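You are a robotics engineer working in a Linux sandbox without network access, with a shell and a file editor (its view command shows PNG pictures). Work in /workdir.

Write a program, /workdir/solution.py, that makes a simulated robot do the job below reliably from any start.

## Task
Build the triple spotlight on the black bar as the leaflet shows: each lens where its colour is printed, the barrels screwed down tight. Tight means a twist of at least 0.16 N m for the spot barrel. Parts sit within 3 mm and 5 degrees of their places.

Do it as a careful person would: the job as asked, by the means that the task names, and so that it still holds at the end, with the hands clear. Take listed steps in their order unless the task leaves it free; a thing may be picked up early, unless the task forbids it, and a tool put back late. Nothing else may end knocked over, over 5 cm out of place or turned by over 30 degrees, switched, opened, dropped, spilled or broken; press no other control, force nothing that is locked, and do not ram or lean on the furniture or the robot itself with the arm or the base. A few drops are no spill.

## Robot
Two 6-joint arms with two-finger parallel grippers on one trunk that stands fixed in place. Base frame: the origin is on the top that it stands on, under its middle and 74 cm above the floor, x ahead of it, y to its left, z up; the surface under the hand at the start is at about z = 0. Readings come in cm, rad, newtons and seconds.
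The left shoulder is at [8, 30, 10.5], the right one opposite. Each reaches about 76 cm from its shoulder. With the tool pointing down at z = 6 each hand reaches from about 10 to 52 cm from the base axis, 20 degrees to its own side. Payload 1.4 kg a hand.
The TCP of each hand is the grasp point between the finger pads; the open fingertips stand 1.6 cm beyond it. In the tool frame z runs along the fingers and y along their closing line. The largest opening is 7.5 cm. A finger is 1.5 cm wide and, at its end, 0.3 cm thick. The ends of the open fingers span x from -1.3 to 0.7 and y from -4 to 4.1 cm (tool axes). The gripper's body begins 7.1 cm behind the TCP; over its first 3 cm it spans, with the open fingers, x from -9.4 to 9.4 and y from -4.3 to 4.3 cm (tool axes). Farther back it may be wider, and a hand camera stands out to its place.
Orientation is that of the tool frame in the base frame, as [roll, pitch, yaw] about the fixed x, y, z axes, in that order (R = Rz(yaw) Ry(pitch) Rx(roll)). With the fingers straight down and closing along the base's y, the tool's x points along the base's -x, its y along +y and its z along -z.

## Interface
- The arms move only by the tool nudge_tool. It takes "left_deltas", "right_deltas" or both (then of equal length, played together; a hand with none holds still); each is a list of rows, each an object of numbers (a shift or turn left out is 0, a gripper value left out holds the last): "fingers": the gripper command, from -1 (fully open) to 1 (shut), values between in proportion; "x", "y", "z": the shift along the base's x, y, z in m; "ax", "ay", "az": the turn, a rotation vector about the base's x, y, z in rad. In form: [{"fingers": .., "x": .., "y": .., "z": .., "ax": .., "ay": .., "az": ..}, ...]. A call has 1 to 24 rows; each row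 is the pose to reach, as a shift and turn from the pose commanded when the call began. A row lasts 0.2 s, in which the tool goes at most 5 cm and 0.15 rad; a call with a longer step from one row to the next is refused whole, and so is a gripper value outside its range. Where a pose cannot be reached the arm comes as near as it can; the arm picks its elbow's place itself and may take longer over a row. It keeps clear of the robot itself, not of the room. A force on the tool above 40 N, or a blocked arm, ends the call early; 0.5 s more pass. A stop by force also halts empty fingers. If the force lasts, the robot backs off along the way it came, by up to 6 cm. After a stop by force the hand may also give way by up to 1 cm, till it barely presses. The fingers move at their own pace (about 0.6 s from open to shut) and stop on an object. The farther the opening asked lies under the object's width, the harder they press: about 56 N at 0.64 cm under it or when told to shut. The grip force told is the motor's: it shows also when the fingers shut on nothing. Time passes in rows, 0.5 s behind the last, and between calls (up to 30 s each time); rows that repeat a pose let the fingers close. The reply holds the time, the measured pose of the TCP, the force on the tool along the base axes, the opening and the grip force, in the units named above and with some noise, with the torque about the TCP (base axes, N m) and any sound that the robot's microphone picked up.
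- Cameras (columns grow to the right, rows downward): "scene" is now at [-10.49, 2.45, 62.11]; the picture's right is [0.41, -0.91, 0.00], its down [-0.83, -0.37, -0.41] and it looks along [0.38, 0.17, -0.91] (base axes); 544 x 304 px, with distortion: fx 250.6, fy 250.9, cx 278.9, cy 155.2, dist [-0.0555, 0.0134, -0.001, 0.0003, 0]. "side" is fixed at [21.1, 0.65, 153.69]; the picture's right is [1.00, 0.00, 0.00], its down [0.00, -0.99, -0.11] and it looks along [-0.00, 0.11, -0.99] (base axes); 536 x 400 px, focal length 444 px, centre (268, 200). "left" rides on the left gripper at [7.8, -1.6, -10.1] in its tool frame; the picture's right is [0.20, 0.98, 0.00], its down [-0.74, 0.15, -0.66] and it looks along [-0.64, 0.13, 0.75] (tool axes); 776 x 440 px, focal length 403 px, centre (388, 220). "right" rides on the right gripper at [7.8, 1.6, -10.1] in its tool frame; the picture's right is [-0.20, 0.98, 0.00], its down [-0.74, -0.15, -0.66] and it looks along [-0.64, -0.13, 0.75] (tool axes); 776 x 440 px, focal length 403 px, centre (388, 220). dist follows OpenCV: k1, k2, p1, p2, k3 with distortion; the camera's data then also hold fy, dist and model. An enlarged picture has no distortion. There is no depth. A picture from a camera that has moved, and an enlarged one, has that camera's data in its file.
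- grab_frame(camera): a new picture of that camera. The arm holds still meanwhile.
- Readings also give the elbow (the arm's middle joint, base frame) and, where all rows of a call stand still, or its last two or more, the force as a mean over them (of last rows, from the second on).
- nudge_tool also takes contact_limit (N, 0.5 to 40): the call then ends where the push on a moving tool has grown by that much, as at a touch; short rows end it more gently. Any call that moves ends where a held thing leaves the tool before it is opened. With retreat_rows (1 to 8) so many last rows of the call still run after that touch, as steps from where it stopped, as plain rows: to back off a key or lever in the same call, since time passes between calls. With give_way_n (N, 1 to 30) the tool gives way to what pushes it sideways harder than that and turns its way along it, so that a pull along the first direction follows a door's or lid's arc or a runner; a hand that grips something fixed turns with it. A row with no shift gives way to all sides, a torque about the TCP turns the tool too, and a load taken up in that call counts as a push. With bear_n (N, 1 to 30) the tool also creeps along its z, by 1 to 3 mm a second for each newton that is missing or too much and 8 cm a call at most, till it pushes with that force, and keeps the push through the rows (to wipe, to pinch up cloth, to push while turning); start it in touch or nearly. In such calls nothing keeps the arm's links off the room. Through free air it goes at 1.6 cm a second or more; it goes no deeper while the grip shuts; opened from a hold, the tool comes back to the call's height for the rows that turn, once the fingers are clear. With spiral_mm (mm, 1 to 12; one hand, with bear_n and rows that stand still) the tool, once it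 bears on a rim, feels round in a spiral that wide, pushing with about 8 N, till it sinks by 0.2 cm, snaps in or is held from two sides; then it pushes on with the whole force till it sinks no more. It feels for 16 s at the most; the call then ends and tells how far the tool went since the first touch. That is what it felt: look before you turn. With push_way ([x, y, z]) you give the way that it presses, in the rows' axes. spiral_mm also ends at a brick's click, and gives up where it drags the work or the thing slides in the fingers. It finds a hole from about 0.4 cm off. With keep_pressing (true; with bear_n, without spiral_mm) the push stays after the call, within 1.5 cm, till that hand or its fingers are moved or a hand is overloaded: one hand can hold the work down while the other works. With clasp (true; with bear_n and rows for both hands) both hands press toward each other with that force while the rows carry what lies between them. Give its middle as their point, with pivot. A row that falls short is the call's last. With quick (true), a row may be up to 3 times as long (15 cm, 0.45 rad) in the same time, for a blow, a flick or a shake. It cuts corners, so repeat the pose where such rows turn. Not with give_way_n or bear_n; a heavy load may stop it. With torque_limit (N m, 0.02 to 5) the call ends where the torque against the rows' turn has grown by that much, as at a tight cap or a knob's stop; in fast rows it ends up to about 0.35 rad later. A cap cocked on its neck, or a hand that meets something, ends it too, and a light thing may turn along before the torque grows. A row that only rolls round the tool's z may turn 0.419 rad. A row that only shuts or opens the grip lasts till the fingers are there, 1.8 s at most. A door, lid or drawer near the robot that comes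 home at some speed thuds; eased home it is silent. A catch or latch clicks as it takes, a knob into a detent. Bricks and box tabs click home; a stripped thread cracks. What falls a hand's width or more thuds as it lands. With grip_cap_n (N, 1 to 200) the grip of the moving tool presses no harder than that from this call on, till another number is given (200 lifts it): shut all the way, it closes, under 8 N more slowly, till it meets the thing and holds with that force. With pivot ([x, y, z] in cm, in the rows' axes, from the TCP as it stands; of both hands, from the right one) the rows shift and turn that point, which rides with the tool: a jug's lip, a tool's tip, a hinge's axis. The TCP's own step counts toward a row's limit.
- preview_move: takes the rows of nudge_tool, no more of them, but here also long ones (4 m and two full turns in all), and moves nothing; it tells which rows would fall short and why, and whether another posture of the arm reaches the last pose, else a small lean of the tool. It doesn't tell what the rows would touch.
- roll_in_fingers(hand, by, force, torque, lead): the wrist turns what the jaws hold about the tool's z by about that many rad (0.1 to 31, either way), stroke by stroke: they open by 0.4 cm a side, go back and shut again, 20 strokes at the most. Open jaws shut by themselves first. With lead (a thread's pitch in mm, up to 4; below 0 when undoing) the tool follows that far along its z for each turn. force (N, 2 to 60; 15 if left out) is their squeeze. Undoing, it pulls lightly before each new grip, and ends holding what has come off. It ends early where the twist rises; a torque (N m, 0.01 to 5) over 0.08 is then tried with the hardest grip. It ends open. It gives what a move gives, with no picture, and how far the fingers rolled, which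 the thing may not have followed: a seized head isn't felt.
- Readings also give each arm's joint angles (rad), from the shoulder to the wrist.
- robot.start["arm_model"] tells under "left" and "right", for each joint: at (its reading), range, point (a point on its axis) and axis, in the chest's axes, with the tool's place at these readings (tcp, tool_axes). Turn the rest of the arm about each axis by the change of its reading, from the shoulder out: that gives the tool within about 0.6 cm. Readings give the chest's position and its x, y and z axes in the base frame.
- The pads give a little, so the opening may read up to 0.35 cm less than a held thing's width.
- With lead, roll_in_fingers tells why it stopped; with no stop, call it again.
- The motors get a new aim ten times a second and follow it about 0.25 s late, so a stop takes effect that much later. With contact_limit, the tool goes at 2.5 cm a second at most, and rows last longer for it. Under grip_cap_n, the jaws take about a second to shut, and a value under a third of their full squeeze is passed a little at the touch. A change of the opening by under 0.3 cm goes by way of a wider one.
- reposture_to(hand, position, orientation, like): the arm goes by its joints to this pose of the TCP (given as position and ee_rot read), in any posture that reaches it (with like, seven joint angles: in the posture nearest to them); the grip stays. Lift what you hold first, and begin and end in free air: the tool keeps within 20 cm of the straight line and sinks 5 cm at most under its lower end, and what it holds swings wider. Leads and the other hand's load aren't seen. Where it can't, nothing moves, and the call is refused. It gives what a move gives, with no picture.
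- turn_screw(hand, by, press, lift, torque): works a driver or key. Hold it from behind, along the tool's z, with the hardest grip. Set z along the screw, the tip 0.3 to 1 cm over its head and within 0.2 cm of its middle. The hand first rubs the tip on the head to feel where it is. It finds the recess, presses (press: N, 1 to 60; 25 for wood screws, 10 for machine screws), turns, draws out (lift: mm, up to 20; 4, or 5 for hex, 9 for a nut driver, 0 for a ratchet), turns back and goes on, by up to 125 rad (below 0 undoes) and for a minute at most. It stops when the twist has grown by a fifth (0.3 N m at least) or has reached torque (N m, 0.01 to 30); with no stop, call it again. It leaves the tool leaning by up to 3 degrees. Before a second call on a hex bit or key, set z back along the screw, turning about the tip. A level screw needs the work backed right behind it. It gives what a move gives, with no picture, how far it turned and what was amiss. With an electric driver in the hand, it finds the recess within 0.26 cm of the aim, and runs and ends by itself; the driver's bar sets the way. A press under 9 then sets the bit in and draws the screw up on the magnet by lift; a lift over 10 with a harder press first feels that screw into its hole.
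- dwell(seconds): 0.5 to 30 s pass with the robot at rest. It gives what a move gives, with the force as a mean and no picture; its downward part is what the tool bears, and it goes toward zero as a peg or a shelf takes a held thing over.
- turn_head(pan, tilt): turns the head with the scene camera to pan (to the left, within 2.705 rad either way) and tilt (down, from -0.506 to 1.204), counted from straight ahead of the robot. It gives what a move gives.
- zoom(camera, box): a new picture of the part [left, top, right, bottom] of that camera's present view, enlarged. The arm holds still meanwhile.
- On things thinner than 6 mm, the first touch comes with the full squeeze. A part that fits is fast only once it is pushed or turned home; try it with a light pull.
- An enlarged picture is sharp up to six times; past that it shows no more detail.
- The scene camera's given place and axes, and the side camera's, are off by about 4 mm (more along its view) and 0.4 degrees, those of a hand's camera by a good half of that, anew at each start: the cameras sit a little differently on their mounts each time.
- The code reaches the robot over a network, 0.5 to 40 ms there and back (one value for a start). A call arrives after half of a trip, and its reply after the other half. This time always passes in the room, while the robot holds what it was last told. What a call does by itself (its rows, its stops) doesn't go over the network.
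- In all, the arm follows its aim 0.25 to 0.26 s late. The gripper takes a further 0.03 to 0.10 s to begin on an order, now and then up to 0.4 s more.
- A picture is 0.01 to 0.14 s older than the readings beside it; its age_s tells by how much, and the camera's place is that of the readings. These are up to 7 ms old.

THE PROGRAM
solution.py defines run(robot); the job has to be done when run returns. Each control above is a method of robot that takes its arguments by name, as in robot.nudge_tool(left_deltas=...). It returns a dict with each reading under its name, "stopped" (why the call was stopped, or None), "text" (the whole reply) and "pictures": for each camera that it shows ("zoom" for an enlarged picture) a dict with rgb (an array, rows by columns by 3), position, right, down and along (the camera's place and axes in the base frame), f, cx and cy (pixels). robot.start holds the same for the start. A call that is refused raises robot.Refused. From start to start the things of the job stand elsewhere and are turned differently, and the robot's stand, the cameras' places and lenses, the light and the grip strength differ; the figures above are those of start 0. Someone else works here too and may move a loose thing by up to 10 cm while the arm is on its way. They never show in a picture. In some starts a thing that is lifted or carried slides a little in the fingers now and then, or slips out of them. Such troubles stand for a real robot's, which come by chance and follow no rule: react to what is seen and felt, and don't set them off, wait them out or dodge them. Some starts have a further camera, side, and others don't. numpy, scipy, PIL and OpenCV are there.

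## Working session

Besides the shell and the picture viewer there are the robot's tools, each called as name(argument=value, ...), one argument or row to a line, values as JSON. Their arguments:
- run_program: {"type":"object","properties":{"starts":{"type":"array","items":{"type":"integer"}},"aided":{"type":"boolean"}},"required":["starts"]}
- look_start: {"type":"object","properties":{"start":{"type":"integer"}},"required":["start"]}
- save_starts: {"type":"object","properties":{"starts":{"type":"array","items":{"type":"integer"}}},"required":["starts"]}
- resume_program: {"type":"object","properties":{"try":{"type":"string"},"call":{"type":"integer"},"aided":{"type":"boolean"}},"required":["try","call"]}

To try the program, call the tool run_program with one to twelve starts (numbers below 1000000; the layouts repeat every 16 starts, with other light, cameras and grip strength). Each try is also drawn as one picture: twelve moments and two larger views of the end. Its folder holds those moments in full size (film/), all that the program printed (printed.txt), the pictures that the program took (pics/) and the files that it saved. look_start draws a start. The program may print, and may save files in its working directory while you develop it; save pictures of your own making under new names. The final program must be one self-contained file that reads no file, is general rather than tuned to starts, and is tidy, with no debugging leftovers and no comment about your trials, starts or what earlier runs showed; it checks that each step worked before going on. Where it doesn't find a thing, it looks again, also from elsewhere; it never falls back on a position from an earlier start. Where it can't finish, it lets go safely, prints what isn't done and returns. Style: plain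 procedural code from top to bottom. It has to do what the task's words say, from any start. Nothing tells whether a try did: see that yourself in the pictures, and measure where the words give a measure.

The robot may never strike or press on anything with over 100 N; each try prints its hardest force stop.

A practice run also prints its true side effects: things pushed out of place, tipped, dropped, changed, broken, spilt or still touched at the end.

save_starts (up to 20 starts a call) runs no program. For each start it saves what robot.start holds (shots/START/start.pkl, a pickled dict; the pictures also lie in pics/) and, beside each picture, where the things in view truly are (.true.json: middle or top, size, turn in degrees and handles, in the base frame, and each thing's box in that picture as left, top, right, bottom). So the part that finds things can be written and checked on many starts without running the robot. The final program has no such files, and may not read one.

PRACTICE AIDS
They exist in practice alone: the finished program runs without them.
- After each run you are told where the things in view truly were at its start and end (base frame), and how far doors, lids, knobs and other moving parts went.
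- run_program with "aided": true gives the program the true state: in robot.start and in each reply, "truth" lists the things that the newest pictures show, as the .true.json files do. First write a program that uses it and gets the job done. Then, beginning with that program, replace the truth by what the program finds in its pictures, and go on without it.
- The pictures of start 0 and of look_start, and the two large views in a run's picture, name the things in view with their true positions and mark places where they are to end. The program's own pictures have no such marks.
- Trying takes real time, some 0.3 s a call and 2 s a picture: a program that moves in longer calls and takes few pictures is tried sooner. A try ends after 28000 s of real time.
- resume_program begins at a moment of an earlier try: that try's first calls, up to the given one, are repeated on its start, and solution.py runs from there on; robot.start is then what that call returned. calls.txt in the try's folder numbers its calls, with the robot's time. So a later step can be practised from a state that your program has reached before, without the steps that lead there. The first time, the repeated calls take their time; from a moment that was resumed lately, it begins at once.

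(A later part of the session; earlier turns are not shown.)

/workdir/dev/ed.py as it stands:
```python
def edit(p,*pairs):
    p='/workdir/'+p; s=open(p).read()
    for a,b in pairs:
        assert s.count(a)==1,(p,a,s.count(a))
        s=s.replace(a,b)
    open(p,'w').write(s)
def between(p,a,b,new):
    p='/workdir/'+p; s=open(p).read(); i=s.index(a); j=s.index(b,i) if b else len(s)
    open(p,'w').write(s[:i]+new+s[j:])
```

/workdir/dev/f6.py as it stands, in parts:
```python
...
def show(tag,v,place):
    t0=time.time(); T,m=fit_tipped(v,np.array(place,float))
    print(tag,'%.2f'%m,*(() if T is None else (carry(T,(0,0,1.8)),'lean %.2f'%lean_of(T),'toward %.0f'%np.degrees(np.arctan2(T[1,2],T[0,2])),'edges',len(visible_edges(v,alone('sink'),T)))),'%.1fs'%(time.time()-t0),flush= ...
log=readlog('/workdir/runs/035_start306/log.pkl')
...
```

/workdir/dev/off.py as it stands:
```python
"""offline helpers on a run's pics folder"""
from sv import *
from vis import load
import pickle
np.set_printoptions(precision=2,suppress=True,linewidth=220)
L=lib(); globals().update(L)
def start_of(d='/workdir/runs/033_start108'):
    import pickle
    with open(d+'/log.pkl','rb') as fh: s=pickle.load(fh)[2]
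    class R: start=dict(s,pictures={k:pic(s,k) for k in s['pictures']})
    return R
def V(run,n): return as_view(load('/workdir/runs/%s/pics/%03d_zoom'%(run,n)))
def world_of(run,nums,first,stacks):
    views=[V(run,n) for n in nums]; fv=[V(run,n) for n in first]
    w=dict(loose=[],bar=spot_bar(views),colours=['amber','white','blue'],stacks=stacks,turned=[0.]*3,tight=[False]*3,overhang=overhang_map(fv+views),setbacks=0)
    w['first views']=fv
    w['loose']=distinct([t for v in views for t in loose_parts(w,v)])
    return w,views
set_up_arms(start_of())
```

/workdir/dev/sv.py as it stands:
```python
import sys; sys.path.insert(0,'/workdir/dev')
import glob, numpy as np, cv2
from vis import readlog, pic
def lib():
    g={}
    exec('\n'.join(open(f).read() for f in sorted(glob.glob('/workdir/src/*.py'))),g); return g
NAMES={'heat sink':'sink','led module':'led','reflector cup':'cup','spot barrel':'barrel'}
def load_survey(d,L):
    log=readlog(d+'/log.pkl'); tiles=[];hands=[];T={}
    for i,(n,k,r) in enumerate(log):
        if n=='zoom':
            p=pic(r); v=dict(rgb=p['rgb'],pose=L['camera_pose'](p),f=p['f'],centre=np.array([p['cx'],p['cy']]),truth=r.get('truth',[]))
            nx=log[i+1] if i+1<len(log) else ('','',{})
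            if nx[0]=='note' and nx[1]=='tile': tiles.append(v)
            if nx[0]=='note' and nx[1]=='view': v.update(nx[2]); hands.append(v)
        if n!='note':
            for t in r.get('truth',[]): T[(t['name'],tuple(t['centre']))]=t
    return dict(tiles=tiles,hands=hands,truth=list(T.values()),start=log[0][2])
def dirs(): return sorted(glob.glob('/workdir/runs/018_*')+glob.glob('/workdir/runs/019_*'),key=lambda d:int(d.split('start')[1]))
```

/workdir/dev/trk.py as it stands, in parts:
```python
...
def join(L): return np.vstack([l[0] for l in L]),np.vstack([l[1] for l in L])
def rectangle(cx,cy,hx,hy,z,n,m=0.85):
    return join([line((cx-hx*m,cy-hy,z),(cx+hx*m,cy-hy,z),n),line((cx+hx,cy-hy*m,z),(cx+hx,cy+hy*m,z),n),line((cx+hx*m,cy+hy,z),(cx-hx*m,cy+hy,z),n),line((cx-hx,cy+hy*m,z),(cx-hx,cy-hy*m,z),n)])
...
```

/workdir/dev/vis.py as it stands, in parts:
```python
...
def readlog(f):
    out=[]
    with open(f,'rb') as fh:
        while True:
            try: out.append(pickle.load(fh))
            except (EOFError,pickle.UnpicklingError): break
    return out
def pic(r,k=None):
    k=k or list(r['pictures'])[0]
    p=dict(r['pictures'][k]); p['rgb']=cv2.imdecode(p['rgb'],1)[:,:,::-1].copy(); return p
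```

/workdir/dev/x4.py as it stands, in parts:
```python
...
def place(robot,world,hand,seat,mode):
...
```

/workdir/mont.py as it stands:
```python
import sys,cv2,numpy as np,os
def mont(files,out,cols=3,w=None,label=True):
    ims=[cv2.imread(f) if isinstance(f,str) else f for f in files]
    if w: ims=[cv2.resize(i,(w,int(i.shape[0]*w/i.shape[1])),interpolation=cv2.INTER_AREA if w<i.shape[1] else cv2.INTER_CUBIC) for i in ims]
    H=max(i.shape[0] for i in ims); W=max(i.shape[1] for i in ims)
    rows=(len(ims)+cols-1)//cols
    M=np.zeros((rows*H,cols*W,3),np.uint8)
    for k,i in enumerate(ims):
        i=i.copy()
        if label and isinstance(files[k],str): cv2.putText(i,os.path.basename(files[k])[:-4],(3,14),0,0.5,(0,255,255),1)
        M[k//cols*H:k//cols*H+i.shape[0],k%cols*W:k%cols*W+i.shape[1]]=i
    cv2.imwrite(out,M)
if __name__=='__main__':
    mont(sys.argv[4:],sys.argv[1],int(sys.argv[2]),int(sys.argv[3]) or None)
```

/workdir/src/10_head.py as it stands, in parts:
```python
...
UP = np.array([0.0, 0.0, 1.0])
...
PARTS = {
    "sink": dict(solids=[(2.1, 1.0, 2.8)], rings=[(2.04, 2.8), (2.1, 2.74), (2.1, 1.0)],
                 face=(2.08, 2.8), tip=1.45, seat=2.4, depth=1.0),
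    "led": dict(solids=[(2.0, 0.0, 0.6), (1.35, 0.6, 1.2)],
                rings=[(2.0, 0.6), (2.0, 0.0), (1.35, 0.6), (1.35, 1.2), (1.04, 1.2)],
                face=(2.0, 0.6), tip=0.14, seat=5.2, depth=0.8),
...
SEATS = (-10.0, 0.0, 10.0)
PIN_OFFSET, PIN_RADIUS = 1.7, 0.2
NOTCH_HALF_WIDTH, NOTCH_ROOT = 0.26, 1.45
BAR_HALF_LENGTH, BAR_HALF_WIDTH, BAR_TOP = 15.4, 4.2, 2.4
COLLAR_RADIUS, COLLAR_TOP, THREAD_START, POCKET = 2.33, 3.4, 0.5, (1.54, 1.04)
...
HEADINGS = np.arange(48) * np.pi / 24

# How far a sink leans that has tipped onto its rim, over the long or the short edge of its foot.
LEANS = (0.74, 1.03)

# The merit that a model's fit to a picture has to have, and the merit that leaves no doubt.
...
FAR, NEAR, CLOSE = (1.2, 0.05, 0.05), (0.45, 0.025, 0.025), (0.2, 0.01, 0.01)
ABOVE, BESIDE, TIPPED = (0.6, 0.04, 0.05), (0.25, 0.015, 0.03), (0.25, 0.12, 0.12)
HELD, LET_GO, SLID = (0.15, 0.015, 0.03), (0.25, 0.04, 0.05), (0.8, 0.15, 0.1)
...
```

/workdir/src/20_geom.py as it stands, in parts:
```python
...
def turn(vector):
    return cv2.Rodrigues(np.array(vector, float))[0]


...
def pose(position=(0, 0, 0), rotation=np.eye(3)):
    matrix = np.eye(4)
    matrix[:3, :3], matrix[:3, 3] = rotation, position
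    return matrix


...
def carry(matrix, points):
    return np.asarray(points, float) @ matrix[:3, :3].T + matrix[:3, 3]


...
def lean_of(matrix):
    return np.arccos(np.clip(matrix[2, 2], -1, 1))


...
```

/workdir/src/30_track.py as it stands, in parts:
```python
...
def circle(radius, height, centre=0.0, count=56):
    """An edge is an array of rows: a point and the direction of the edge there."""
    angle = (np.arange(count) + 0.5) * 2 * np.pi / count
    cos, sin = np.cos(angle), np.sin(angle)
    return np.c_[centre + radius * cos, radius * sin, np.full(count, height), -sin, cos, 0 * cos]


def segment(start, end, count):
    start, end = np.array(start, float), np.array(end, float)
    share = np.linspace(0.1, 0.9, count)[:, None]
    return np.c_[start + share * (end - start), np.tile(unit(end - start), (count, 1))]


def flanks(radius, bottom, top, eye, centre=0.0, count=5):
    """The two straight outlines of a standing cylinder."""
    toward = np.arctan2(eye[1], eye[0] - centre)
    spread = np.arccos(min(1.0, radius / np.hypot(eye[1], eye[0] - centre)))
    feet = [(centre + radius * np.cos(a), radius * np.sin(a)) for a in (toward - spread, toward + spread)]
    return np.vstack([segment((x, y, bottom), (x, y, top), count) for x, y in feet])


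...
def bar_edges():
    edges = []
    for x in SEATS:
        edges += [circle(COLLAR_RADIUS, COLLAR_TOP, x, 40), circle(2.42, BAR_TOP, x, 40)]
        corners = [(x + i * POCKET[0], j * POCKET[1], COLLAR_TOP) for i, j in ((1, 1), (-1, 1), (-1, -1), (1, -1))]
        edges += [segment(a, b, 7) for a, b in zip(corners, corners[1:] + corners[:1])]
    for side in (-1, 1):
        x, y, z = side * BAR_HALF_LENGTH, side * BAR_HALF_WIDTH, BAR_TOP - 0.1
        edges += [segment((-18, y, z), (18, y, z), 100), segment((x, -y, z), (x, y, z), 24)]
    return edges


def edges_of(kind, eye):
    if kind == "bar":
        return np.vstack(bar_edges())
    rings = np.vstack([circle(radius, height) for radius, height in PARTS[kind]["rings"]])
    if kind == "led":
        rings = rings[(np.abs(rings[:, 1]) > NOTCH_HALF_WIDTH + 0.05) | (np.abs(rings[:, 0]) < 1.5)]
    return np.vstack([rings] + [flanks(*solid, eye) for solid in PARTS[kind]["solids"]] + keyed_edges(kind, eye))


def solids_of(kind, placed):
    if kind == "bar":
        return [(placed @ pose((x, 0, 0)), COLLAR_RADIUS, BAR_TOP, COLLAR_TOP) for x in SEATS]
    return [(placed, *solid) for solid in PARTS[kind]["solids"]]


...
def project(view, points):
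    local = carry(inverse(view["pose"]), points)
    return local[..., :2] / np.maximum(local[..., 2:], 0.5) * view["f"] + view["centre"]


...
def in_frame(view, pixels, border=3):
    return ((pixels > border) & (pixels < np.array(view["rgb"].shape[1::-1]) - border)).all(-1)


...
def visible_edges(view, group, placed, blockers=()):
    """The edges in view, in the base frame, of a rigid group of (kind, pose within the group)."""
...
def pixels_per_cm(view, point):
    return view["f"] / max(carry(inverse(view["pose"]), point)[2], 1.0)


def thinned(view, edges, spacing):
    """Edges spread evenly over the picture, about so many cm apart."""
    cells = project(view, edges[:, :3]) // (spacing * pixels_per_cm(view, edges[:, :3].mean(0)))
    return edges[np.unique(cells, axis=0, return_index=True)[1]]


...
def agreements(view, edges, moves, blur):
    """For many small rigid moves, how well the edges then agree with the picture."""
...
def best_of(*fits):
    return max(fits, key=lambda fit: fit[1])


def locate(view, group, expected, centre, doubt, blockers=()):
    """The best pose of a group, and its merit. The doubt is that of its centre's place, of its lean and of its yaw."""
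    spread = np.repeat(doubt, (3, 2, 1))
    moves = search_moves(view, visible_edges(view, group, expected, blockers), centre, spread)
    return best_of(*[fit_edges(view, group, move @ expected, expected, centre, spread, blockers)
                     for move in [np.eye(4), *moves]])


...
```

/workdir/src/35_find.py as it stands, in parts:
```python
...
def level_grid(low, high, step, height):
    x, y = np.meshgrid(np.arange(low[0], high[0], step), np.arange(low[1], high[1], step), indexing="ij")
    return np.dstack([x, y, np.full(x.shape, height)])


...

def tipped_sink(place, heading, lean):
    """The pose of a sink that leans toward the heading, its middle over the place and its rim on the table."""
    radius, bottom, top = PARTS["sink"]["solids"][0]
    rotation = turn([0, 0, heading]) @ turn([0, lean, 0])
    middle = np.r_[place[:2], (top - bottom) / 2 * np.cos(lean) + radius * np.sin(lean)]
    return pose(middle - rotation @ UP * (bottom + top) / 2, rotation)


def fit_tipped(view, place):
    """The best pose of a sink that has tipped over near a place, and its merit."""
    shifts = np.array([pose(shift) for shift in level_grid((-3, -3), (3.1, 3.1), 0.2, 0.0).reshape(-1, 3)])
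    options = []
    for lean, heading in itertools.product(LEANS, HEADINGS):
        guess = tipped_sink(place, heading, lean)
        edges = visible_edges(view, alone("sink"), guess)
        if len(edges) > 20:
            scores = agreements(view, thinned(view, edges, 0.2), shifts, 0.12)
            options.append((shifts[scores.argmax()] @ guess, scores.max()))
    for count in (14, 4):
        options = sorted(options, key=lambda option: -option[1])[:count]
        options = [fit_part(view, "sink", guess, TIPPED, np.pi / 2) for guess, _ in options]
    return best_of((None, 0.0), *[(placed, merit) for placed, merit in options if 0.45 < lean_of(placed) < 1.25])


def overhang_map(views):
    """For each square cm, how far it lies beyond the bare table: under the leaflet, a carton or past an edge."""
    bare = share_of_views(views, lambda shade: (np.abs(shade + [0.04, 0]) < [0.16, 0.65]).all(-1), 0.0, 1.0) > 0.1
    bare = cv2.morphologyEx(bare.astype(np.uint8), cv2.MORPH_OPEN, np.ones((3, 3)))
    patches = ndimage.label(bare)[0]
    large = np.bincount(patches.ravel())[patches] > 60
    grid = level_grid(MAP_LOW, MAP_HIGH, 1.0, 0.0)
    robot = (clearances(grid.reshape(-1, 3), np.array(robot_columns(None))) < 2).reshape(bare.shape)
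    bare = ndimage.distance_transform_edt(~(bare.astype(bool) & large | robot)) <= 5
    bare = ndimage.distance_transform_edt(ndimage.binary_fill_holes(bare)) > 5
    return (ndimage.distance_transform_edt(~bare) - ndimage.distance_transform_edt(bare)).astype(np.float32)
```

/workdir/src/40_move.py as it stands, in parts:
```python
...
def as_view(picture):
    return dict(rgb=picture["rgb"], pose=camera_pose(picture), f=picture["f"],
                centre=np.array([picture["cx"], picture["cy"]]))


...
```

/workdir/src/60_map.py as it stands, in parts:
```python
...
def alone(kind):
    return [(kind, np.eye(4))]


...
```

View /tmp/m1.png

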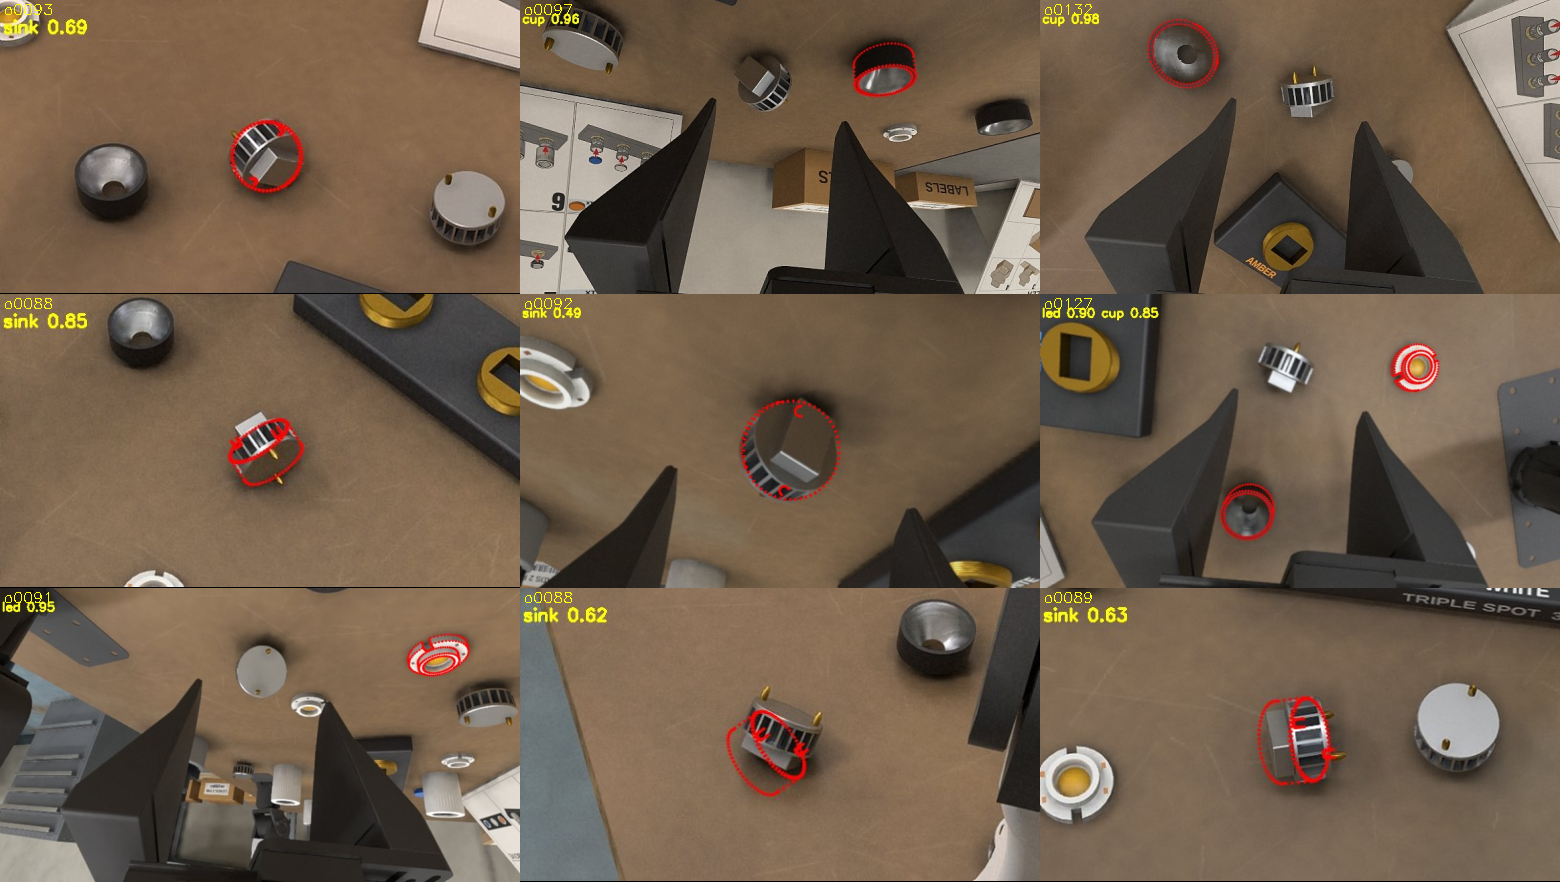

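```bash
cd /workdir; ls runs/038_start328/o00*; python3 mont.py /tmp/m1.png 2 776 runs/038_start328/o0055.jpg runs/038_start328/o0056.jpg runs/038_start328/o0059.jpg runs/038_start328/o0061.jpg; cat dev/calls.py; sed -n 50,62p runs/038_start328/calls.txt | cut -c1-200
```

```text
runs/038_start328/o0008.jpg
runs/038_start328/o0010.jpg
runs/038_start328/o0039.jpg
runs/038_start328/o0051.jpg
runs/038_start328/o0056.jpg
runs/038_start328/o0057.jpg
runs/038_start328/o0059.jpg
runs/038_start328/o0061.jpg
runs/038_start328/o0098.jpg
import sys; sys.path.insert(0,'/workdir/dev')
from vis import *
np.set_printoptions(precision=2,suppress=True,linewidth=220)
log=readlog('/workdir/runs/'+sys.argv[1]+'/log.pkl')
for i in range(int(sys.argv[2]),int(sys.argv[3])+1):
    n,k,r=log[i]
    for h in ('left','right'):
        if h+'_deltas' in k:
            e=k[h+'_deltas'][-1]; j=np.array(r[h+'_joint angles'])[[0,1,3,4,5,6]]
            print(i,h[0],len(k[h+'_deltas']),'ask',np.array([e['x'],e['y'],e['z']])*100,'pos',np.array(r[h+'_position']),'j',j.round(3).tolist(),'F',r[h+'_force'],'w',r[h+'_grip_width'],'OOR' if 'out of reach' in r['text'] else '',r['stopped'] or '')
50 75.2 s nudge_tool
51 75.2 s zoom
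52 83.0 s nudge_tool
53 88.3 s nudge_tool
54 89.0 s nudge_tool
55 89.0 s zoom
56 89.3 s zoom
57 89.8 s zoom
58 105.4 s nudge_tool
59 105.4 s zoom
60 108.8 s nudge_tool
61 108.8 s zoom
62 110.5 s nudge_tool[ WARN:0@0.010] global loadsave.cpp:275 findDecoder imread_('runs/038_start328/o0055.jpg'): can't open/read file: check file path/integrity
Traceback (most recent call last):
  File "/workdir/mont.py", line 14, in <module>
    mont(sys.argv[4:],sys.argv[1],int(sys.argv[2]),int(sys.argv[3]) or None)
    ~~~~^^^^^^^^^^^^^^^^^^^^^^^^^^^^^^^^^^^^^^^^^^^^^^^^^^^^^^^^^^^^^^^^^^^^
  File "/workdir/mont.py", line 4, in mont
    if w: ims=[cv2.resize(i,(w,int(i.shape[0]*w/i.shape[1])),interpolation=cv2.INTER_AREA if w<i.shape[1] else cv2.INTER_CUBIC) for i in ims]
                                   ^^^^^^^
AttributeError: 'NoneType' object has no attribute 'shape'
```

View /tmp/m1.png

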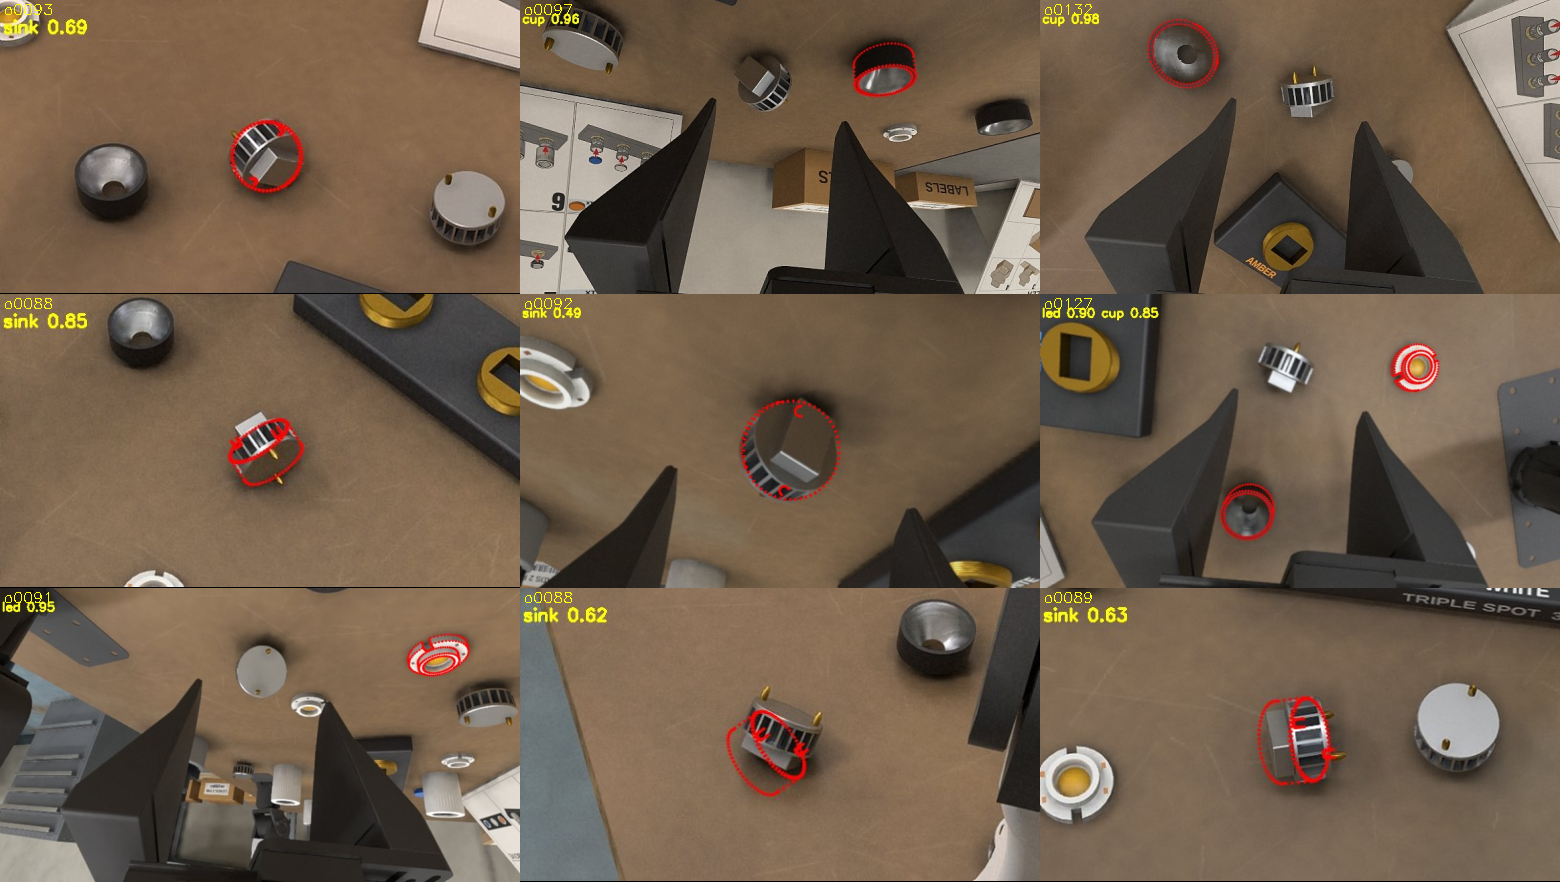

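```bash
cd /workdir; ls runs/038_start328/pics | grep png | sed -n 25,36p; python3 mont.py /tmp/m1.png 2 776 runs/038_start328/pics/056_zoom.png runs/038_start328/o0056.jpg runs/038_start328/o0059.jpg runs/038_start328/o0061.jpg
```

```text
041_zoom.png
043_scene.png
044_zoom.png
047_zoom.png
051_zoom.png
057_zoom.png
061_zoom.png
067_zoom.png
068_zoom.png
069_zoom.png
072_zoom.png
074_zoom.png[ WARN:0@0.009] global loadsave.cpp:275 findDecoder imread_('runs/038_start328/pics/056_zoom.png'): can't open/read file: check file path/integrity
Traceback (most recent call last):
  File "/workdir/mont.py", line 14, in <module>
    mont(sys.argv[4:],sys.argv[1],int(sys.argv[2]),int(sys.argv[3]) or None)
    ~~~~^^^^^^^^^^^^^^^^^^^^^^^^^^^^^^^^^^^^^^^^^^^^^^^^^^^^^^^^^^^^^^^^^^^^
  File "/workdir/mont.py", line 4, in mont
    if w: ims=[cv2.resize(i,(w,int(i.shape[0]*w/i.shape[1])),interpolation=cv2.INTER_AREA if w<i.shape[1] else cv2.INTER_CUBIC) for i in ims]
                                   ^^^^^^^
AttributeError: 'NoneType' object has no attribute 'shape'
```

View /tmp/m1.png

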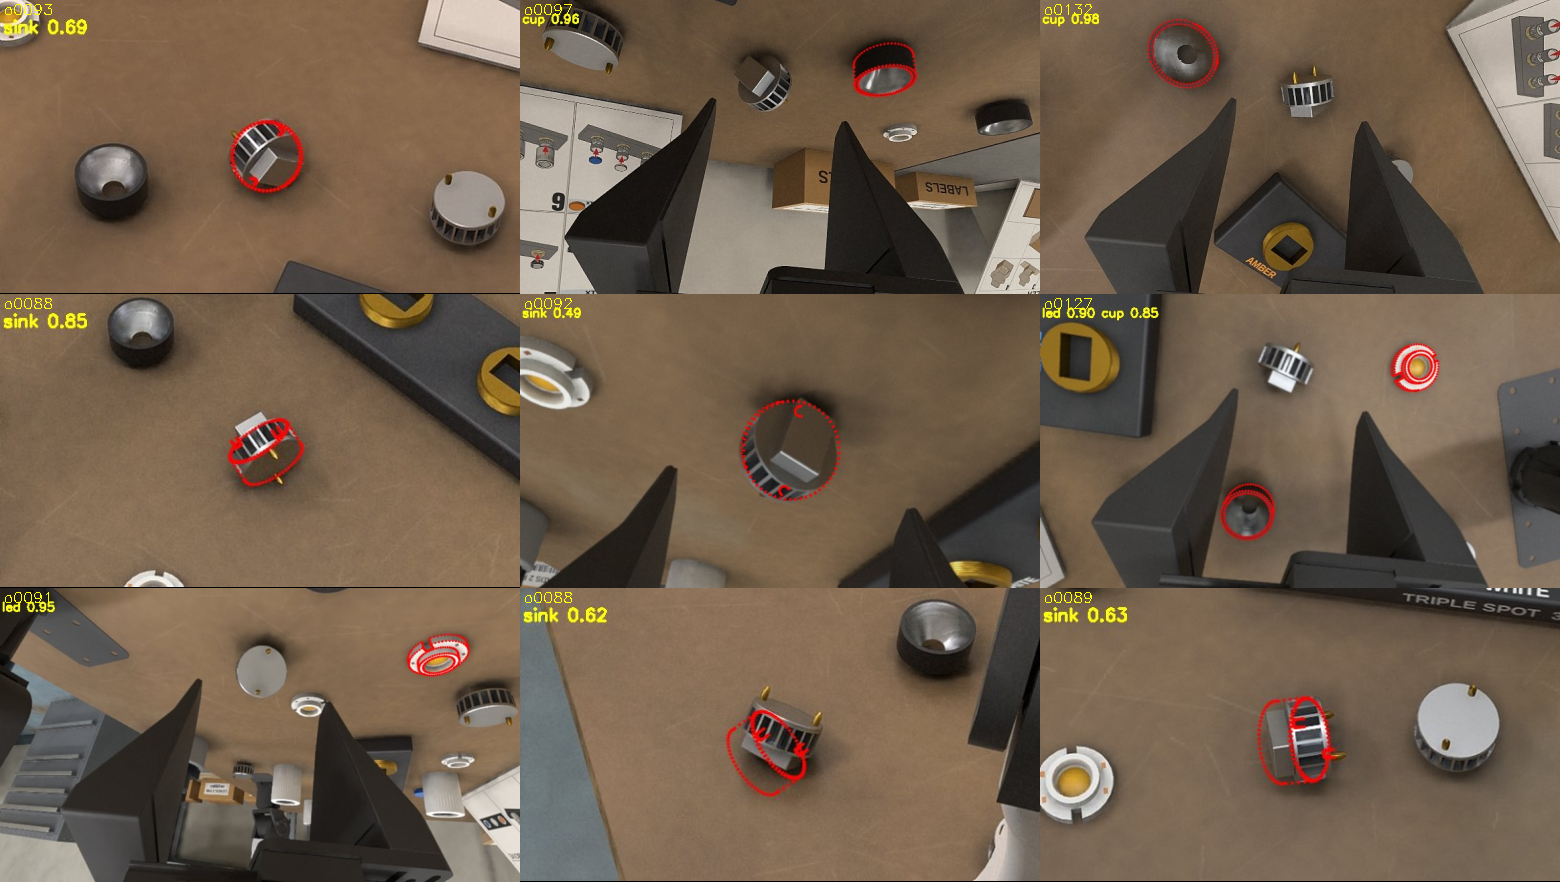

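```bash
cd /workdir/dev; cat > raw.py <<'E'
import sys; sys.path.insert(0,'/workdir/dev')
from vis import *
import cv2
log=readlog('/workdir/runs/'+sys.argv[1]+'/log.pkl')
for n in map(int,sys.argv[2:]): cv2.imwrite('/tmp/raw%d.png'%n,pic(log[n][2])['rgb'][:,:,::-1])
E
python3 raw.py 038_start328 55; cd ..; python3 mont.py /tmp/m2.png 2 700 /tmp/raw55.png runs/038_start328/o0056.jpg runs/038_start328/o0059.jpg runs/038_start328/o0061.jpg && echo ok
```

```text
ok
```

View /tmp/m2.png

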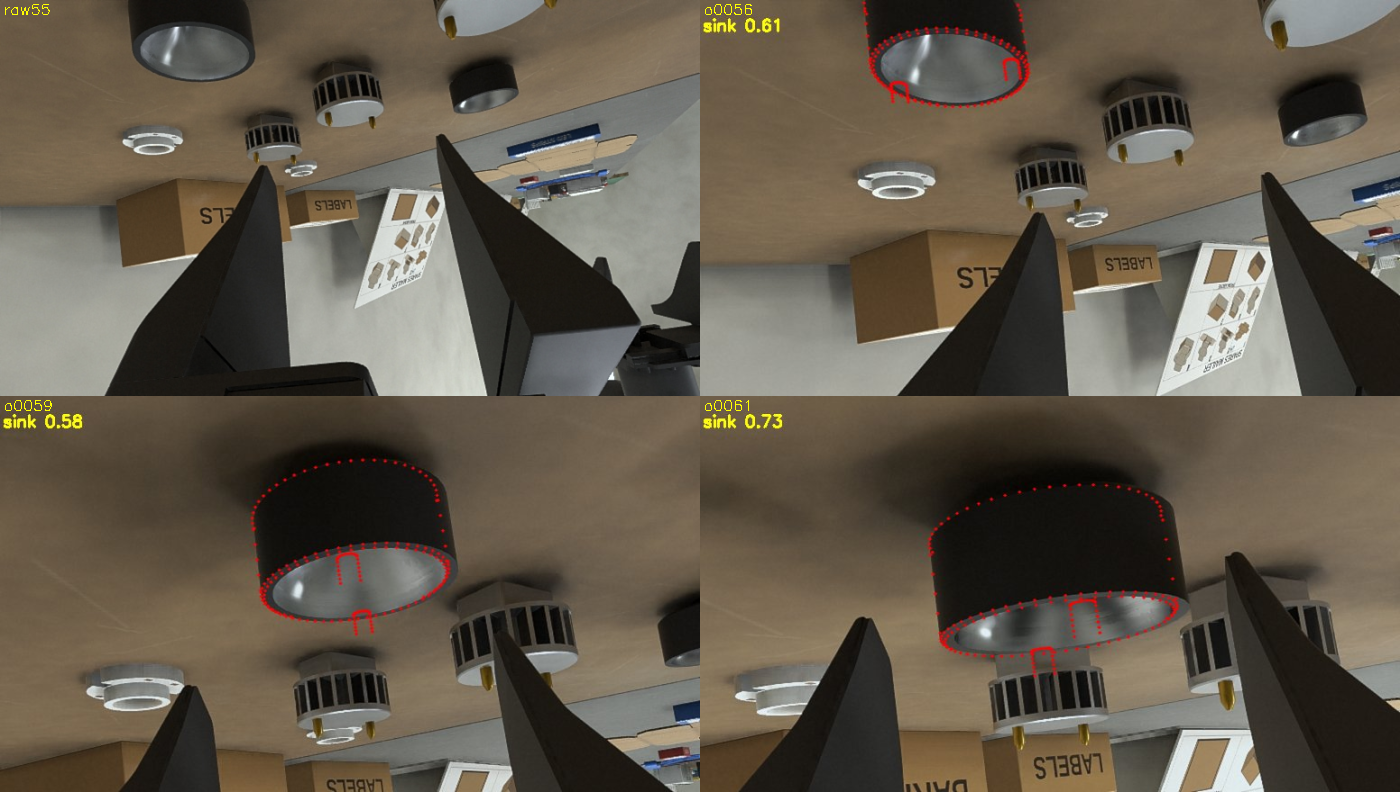

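```bash
cd /workdir/dev; cat > f7.py <<'E'
from off import *
ims=[]
for s,p in ((324,(28.2,11.0,2.1)),(327,(21.3,49.9,2.1))):
    log=readlog('/workdir/runs/038_start%d/log.pkl'%s)
    for n in range(60,92):
        if log[n][0]=='zoom' and log[n][1].get('camera')=='scene':
            v=as_view(pic(log[n][2]))
            q=project(v,np.array(p))
            if in_frame(v,q,20):
                im=v['rgb'][:,:,::-1].copy(); cv2.circle(im,tuple(q.astype(int).tolist()),45,(0,0,255),1); f='/tmp/q%d_%d.png'%(s,n); cv2.imwrite(f,im); ims.append(f)
print(' '.join(ims))
E
cd ..; python3 mont.py /tmp/m2.png 3 520 $(cd dev; python3 f7.py) && echo ok; grep "survey \[" runs/038_start324/trace.txt | tail -1 | sed 's/\[bar[^]]*\]//' | cut -c1-600
```

```text
ok
 141  survey  ['blue', 'white', 'amber'] [ 334.6 -177.5   -0.     0.     0.    86.9] [('barrel', 46, -14), ('barrel', 44, -34), ('lens', 52, -46), ('lens', 13, -17), ('lens', 34, -46), ('led', 23, -3), ('led', 41, 2), ('led', 6, 15), ('sink', 43, 10), ('cup', 20, -14), ('cup', 34, 22), ('cup', 14, 13), ('sink', 49, 16), ('cup', 29, 11), ('barrel', 29, -58)] {('sink', None): 1} [0, 0, 0]
```

View /tmp/m2.png

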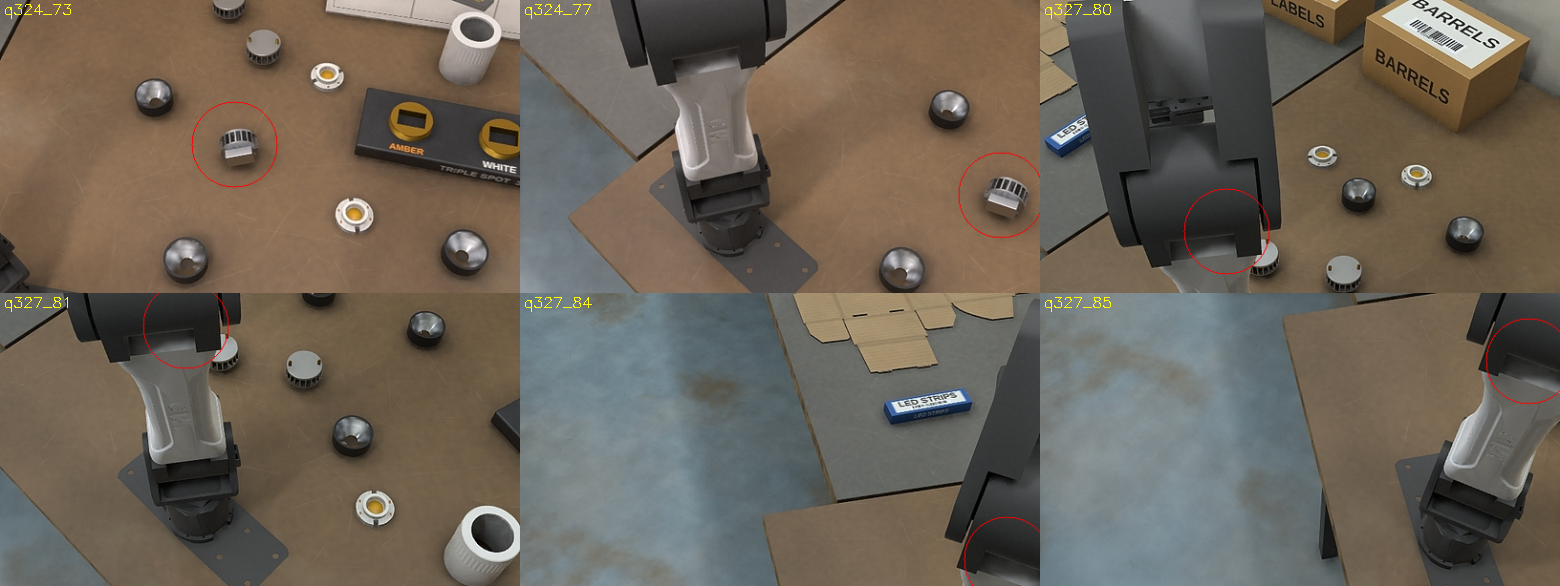

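```bash
cd /workdir/dev; python3 - <<'E'
from ed import *
edit('src/10_head.py',
('''# How far a sink leans that has tipped onto its rim, over the long or the short edge of its foot.
LEANS = (0.74, 1.03)
''','''# A sink can tip onto its rim over the long or the short edge of its foot: its lean then, and its yaw to the lean.
TIPS = {0.7: np.pi / 2, 0.98: 0.0}
'''),
("PIN_OFFSET, PIN_RADIUS = 1.7, 0.2\n","PIN_OFFSET, PIN_RADIUS, FOOT = 1.7, 0.2, (1.48, 0.98)\n"),
("(0.25, 0.12, 0.12)","(0.25, 0.06, 0.08)"))
edit('src/30_track.py',
('''def flanks(''','''def rectangle(half_sizes, height, centre=0.0):
    corners = np.array([(1, 1, 1), (-1, 1, 1), (-1, -1, 1), (1, -1, 1)]) * (*half_sizes, height) + (centre, 0, 0)
    return np.vstack([segment(a, b, 7) for a, b in zip(corners, np.roll(corners, -1, axis=0))])


def flanks('''),
('''        edges += [circle(COLLAR_RADIUS, COLLAR_TOP, x, 40), circle(2.42, BAR_TOP, x, 40)]
        corners = [(x + i * POCKET[0], j * POCKET[1], COLLAR_TOP) for i, j in ((1, 1), (-1, 1), (-1, -1), (1, -1))]
        edges += [segment(a, b, 7) for a, b in zip(corners, corners[1:] + corners[:1])]
''','''        edges += [circle(COLLAR_RADIUS, COLLAR_TOP, x, 40), circle(2.42, BAR_TOP, x, 40)]
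        edges.append(rectangle(POCKET, COLLAR_TOP, x))
'''),
('''def edges_of(kind, eye):
    if kind == "bar":
        return np.vstack(bar_edges())
''','''def foot_edges():
    corners = itertools.product((-FOOT[0], FOOT[0]), (-FOOT[1], FOOT[1]))
    return [rectangle(FOOT, 0.0), rectangle(FOOT, 1.0)] + [segment((x, y, 0), (x, y, 1), 4) for x, y in corners]


def edges_of(kind, eye):
    if kind in ("bar", "foot"):
        return np.vstack(bar_edges() if kind == "bar" else foot_edges())
'''),
('''    return [(placed, *solid) for solid in PARTS[kind]["solids"]]
''','''    if kind == "foot":
        return [(placed @ pose((x, 0, 0)), FOOT[1], 0.0, 1.0) for x in np.array([-1, 0, 1]) * (FOOT[0] - FOOT[1])]
    return [(placed, *solid) for solid in PARTS[kind]["solids"]]
'''))
between('src/35_find.py','def tipped_sink(','def overhang_map(','''def tipped_sink(place, heading, lean):
    """The pose of a sink that leans toward the heading, its middle over the place and its rim on the table."""
    radius, bottom, top = PARTS["sink"]["solids"][0]
    rotation = turn([0, 0, heading]) @ turn([0, lean, 0]) @ turn([0, 0, TIPS[lean]])
    middle = np.r_[place[:2], (top - bottom) / 2 * np.cos(lean) + (radius - 0.08) * np.sin(lean)]
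    return pose(middle - rotation @ UP * (bottom + top) / 2, rotation)


def fit_tipped(view, place):
    """The best pose of a sink that has tipped over near a place, its merit, and how it would then rest."""
    shifts = np.array([pose(shift) for shift in level_grid((-3, -3), (3.1, 3.1), 0.2, 0.0).reshape(-1, 3)])
    options = []
    for lean, heading in itertools.product(TIPS, HEADINGS):
        guess = tipped_sink(place, heading, lean)
        edges = visible_edges(view, WHOLE_SINK, guess)
        if len(edges) > 20:
            scores = agreements(view, thinned(view, edges, 0.2), shifts, 0.1)
            options.append((shifts[scores.argmax()] @ guess, scores.max()))
    guesses = [guess for guess, _ in sorted(options, key=lambda option: -option[1])[:16]]
    return best_of((None, 0.0, None), *[(*locate_tipped(view, guess), guess) for guess in guesses])


def locate_tipped(view, expected, doubt=TIPPED):
    return locate(view, alone("sink") + alone("foot"), expected, carry(expected, (0, 0, 1.8)), doubt)


'''.replace('WHOLE_SINK','alone("sink") + alone("foot")'))
E
cat > f8.py <<'E'
from off import *
import time,sys
ims=[]
def show(tag,v,place,truth=None):
    t0=time.time(); T,m,G=fit_tipped(v,np.array(place,float))
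    print(tag,'%.2f'%m,*(() if T is None else (carry(T,(0,0,1.8)),'lean %.2f (%.2f)'%(lean_of(T),lean_of(G)),'toward %.0f'%np.degrees(np.arctan2(T[1,2],T[0,2])),'yaw %.0f'%np.degrees(np.arctan2(T[1,0],T[0,0])))),truth,'%.1fs'%(time.time()-t0),flush=True)
    if T is not None:
        im=v['rgb'][:,:,::-1].copy(); c=project(v,carry(T,(0,0,1.8))); r=3.6*pixels_per_cm(v,T[:3,3]); k=130/r
        A=np.array([[k,0,130-k*c[0]],[0,k,130-k*c[1]]]); im=cv2.warpAffine(im,A,(260,260),flags=cv2.INTER_CUBIC)
        for q in project(v,visible_edges(v,alone('sink')+alone('foot'),T)[:,:3]): cv2.circle(im,tuple(((A@np.r_[q-.5,1])*16).astype(int).tolist()),14,(0,0,255),-1,cv2.LINE_AA,4)
        cv2.putText(im,'%s %.2f'%(tag,m),(3,16),0,.55,(0,255,255),1); ims.append(im)
C=[('038',320,(5.1,55.3),-48,(88,)),('038',321,(38.6,17.4),144,(93,96,97,132,168)),('038',322,(28.4,14),-38,(88,92,127,161)),('038',323,(22.5,17.9),52,(87,91,126)),('038',324,(28.2,11),107,(73,)),
('038',325,(26.3,34.4),-15,(100,103)),('038',326,(17.7,3.7),-163,(89,)),('035',306,(22,-4.6),0,(46,50,54)),('037',325,(22.7,14.9),0,(85,89)),('037',324,(-9.9,-59),'false',(88,)),('037',325,(-9.8,-58.9),'false',(100,)),('037',326,(16.8,6.6),'false',(131,)),('038',328,(31,13.7),'false',(57,)),('038',328,(38.5,25.7),'upright',(200,))]
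for run,s,p,yaw,ns in C[int(sys.argv[1])::2]:
    log=readlog('/workdir/runs/%s_start%d/log.pkl'%(run,s))
    for n in ns: show('%d/%d'%(s,n),as_view(pic(log[n][2])),(*p,2),yaw)
ims+=[0*ims[0]]*(-len(ims)%6)
cv2.imwrite('/tmp/t%s.png'%sys.argv[1],np.vstack([np.hstack(ims[i:i+6]) for i in range(0,len(ims),6)]))
E
(python3 f8.py 0 > /tmp/o0 2>&1 &  python3 f8.py 1 > /tmp/o1 2>&1; wait); cat /tmp/o0 /tmp/o1; python3 -c "
import cv2,numpy as np
cv2.imwrite('/tmp/t.png',np.vstack([cv2.imread('/tmp/t%d.png'%i) for i in (0,1)]))"
```

```text
320/88 0.86 [ 4.4  55.25  1.82] lean 0.71 (0.70) toward 42 yaw 132 -48 7.3s
322/88 0.67 [28.32 14.66  2.04] lean 0.96 (0.98) toward -142 yaw -140 -38 5.2s
322/92 0.51 [29.23 14.17  2.1 ] lean 0.98 (0.98) toward 75 yaw 75 -38 9.9s
322/127 0.38 [28.71 13.55  1.88] lean 0.70 (0.70) toward 63 yaw 153 -38 9.5s
322/161 0.39 [28.55 13.32  2.13] lean 0.95 (0.98) toward -112 yaw -109 -38 11.4s
324/73 0.80 [28.23 10.6   1.87] lean 0.70 (0.70) toward -165 yaw -75 107 6.6s
326/89 0.51 [18.07  3.87  1.9 ] lean 0.71 (0.70) toward 135 yaw -138 -163 7.5s
325/85 0.73 [21.72 14.66  1.89] lean 0.72 (0.70) toward 127 yaw -142 0 8.3s
325/89 0.76 [22.56 14.84  1.83] lean 0.74 (0.70) toward 85 yaw 174 0 8.7s
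325/100 0.64 [-11.82 -59.04   2.14] lean 0.88 (0.98) toward -90 yaw -91 false 8.9s
328/57 0.45 [30.02 12.79  1.84] lean 0.69 (0.70) toward -166 yaw -76 false 11.5s
321/93 0.71 [38.21 17.3   1.75] lean 0.71 (0.70) toward -161 yaw -69 144 7.1s
321/96 0.56 [38.65 16.8   2.15] lean 0.97 (0.98) toward -150 yaw -149 144 8.0s
321/97 0.46 [38.82 16.64  2.44] lean 0.96 (0.98) toward -153 yaw -151 144 9.3s
321/132 0.43 [38.59 16.1   1.91] lean 0.69 (0.70) toward 159 yaw -113 144 10.2s
321/168 0.53 [40.61 16.24  1.98] lean 1.03 (0.98) toward 106 yaw 108 144 10.3s
323/87 0.86 [22.61 17.97  2.07] lean 0.97 (0.98) toward 52 yaw 51 52 6.8s
323/91 0.83 [22.29 17.    2.05] lean 1.00 (0.98) toward 51 yaw 50 52 12.6s
323/126 0.78 [21.98 17.07  2.09] lean 0.97 (0.98) toward 52 yaw 50 52 13.4s
325/100 0.82 [26.37 34.4   2.05] lean 0.97 (0.98) toward -15 yaw -15 -15 9.7s
325/103 0.62 [26.47 35.22  2.36] lean 1.00 (0.98) toward -19 yaw -20 -15 12.7s
306/46 0.86 [21.28 -4.49  1.82] lean 0.71 (0.70) toward -12 yaw 77 0 10.8s
306/50 0.83 [22.07 -4.26  1.8 ] lean 0.69 (0.70) toward -12 yaw 78 0 14.3s
306/54 0.84 [22.08 -4.27  1.78] lean 0.69 (0.70) toward -12 yaw 79 0 14.1s
324/88 0.60 [ -9.89 -56.86   1.68] lean 0.86 (0.70) toward -89 yaw 1 false 7.7s
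326/131 0.47 [17.05  6.72  1.91] lean 0.72 (0.70) toward 149 yaw -121 false 6.5s
328/200 0.46 [38.45 26.25  1.93] lean 0.69 (0.70) toward -143 yaw -53 upright 11.7s
```

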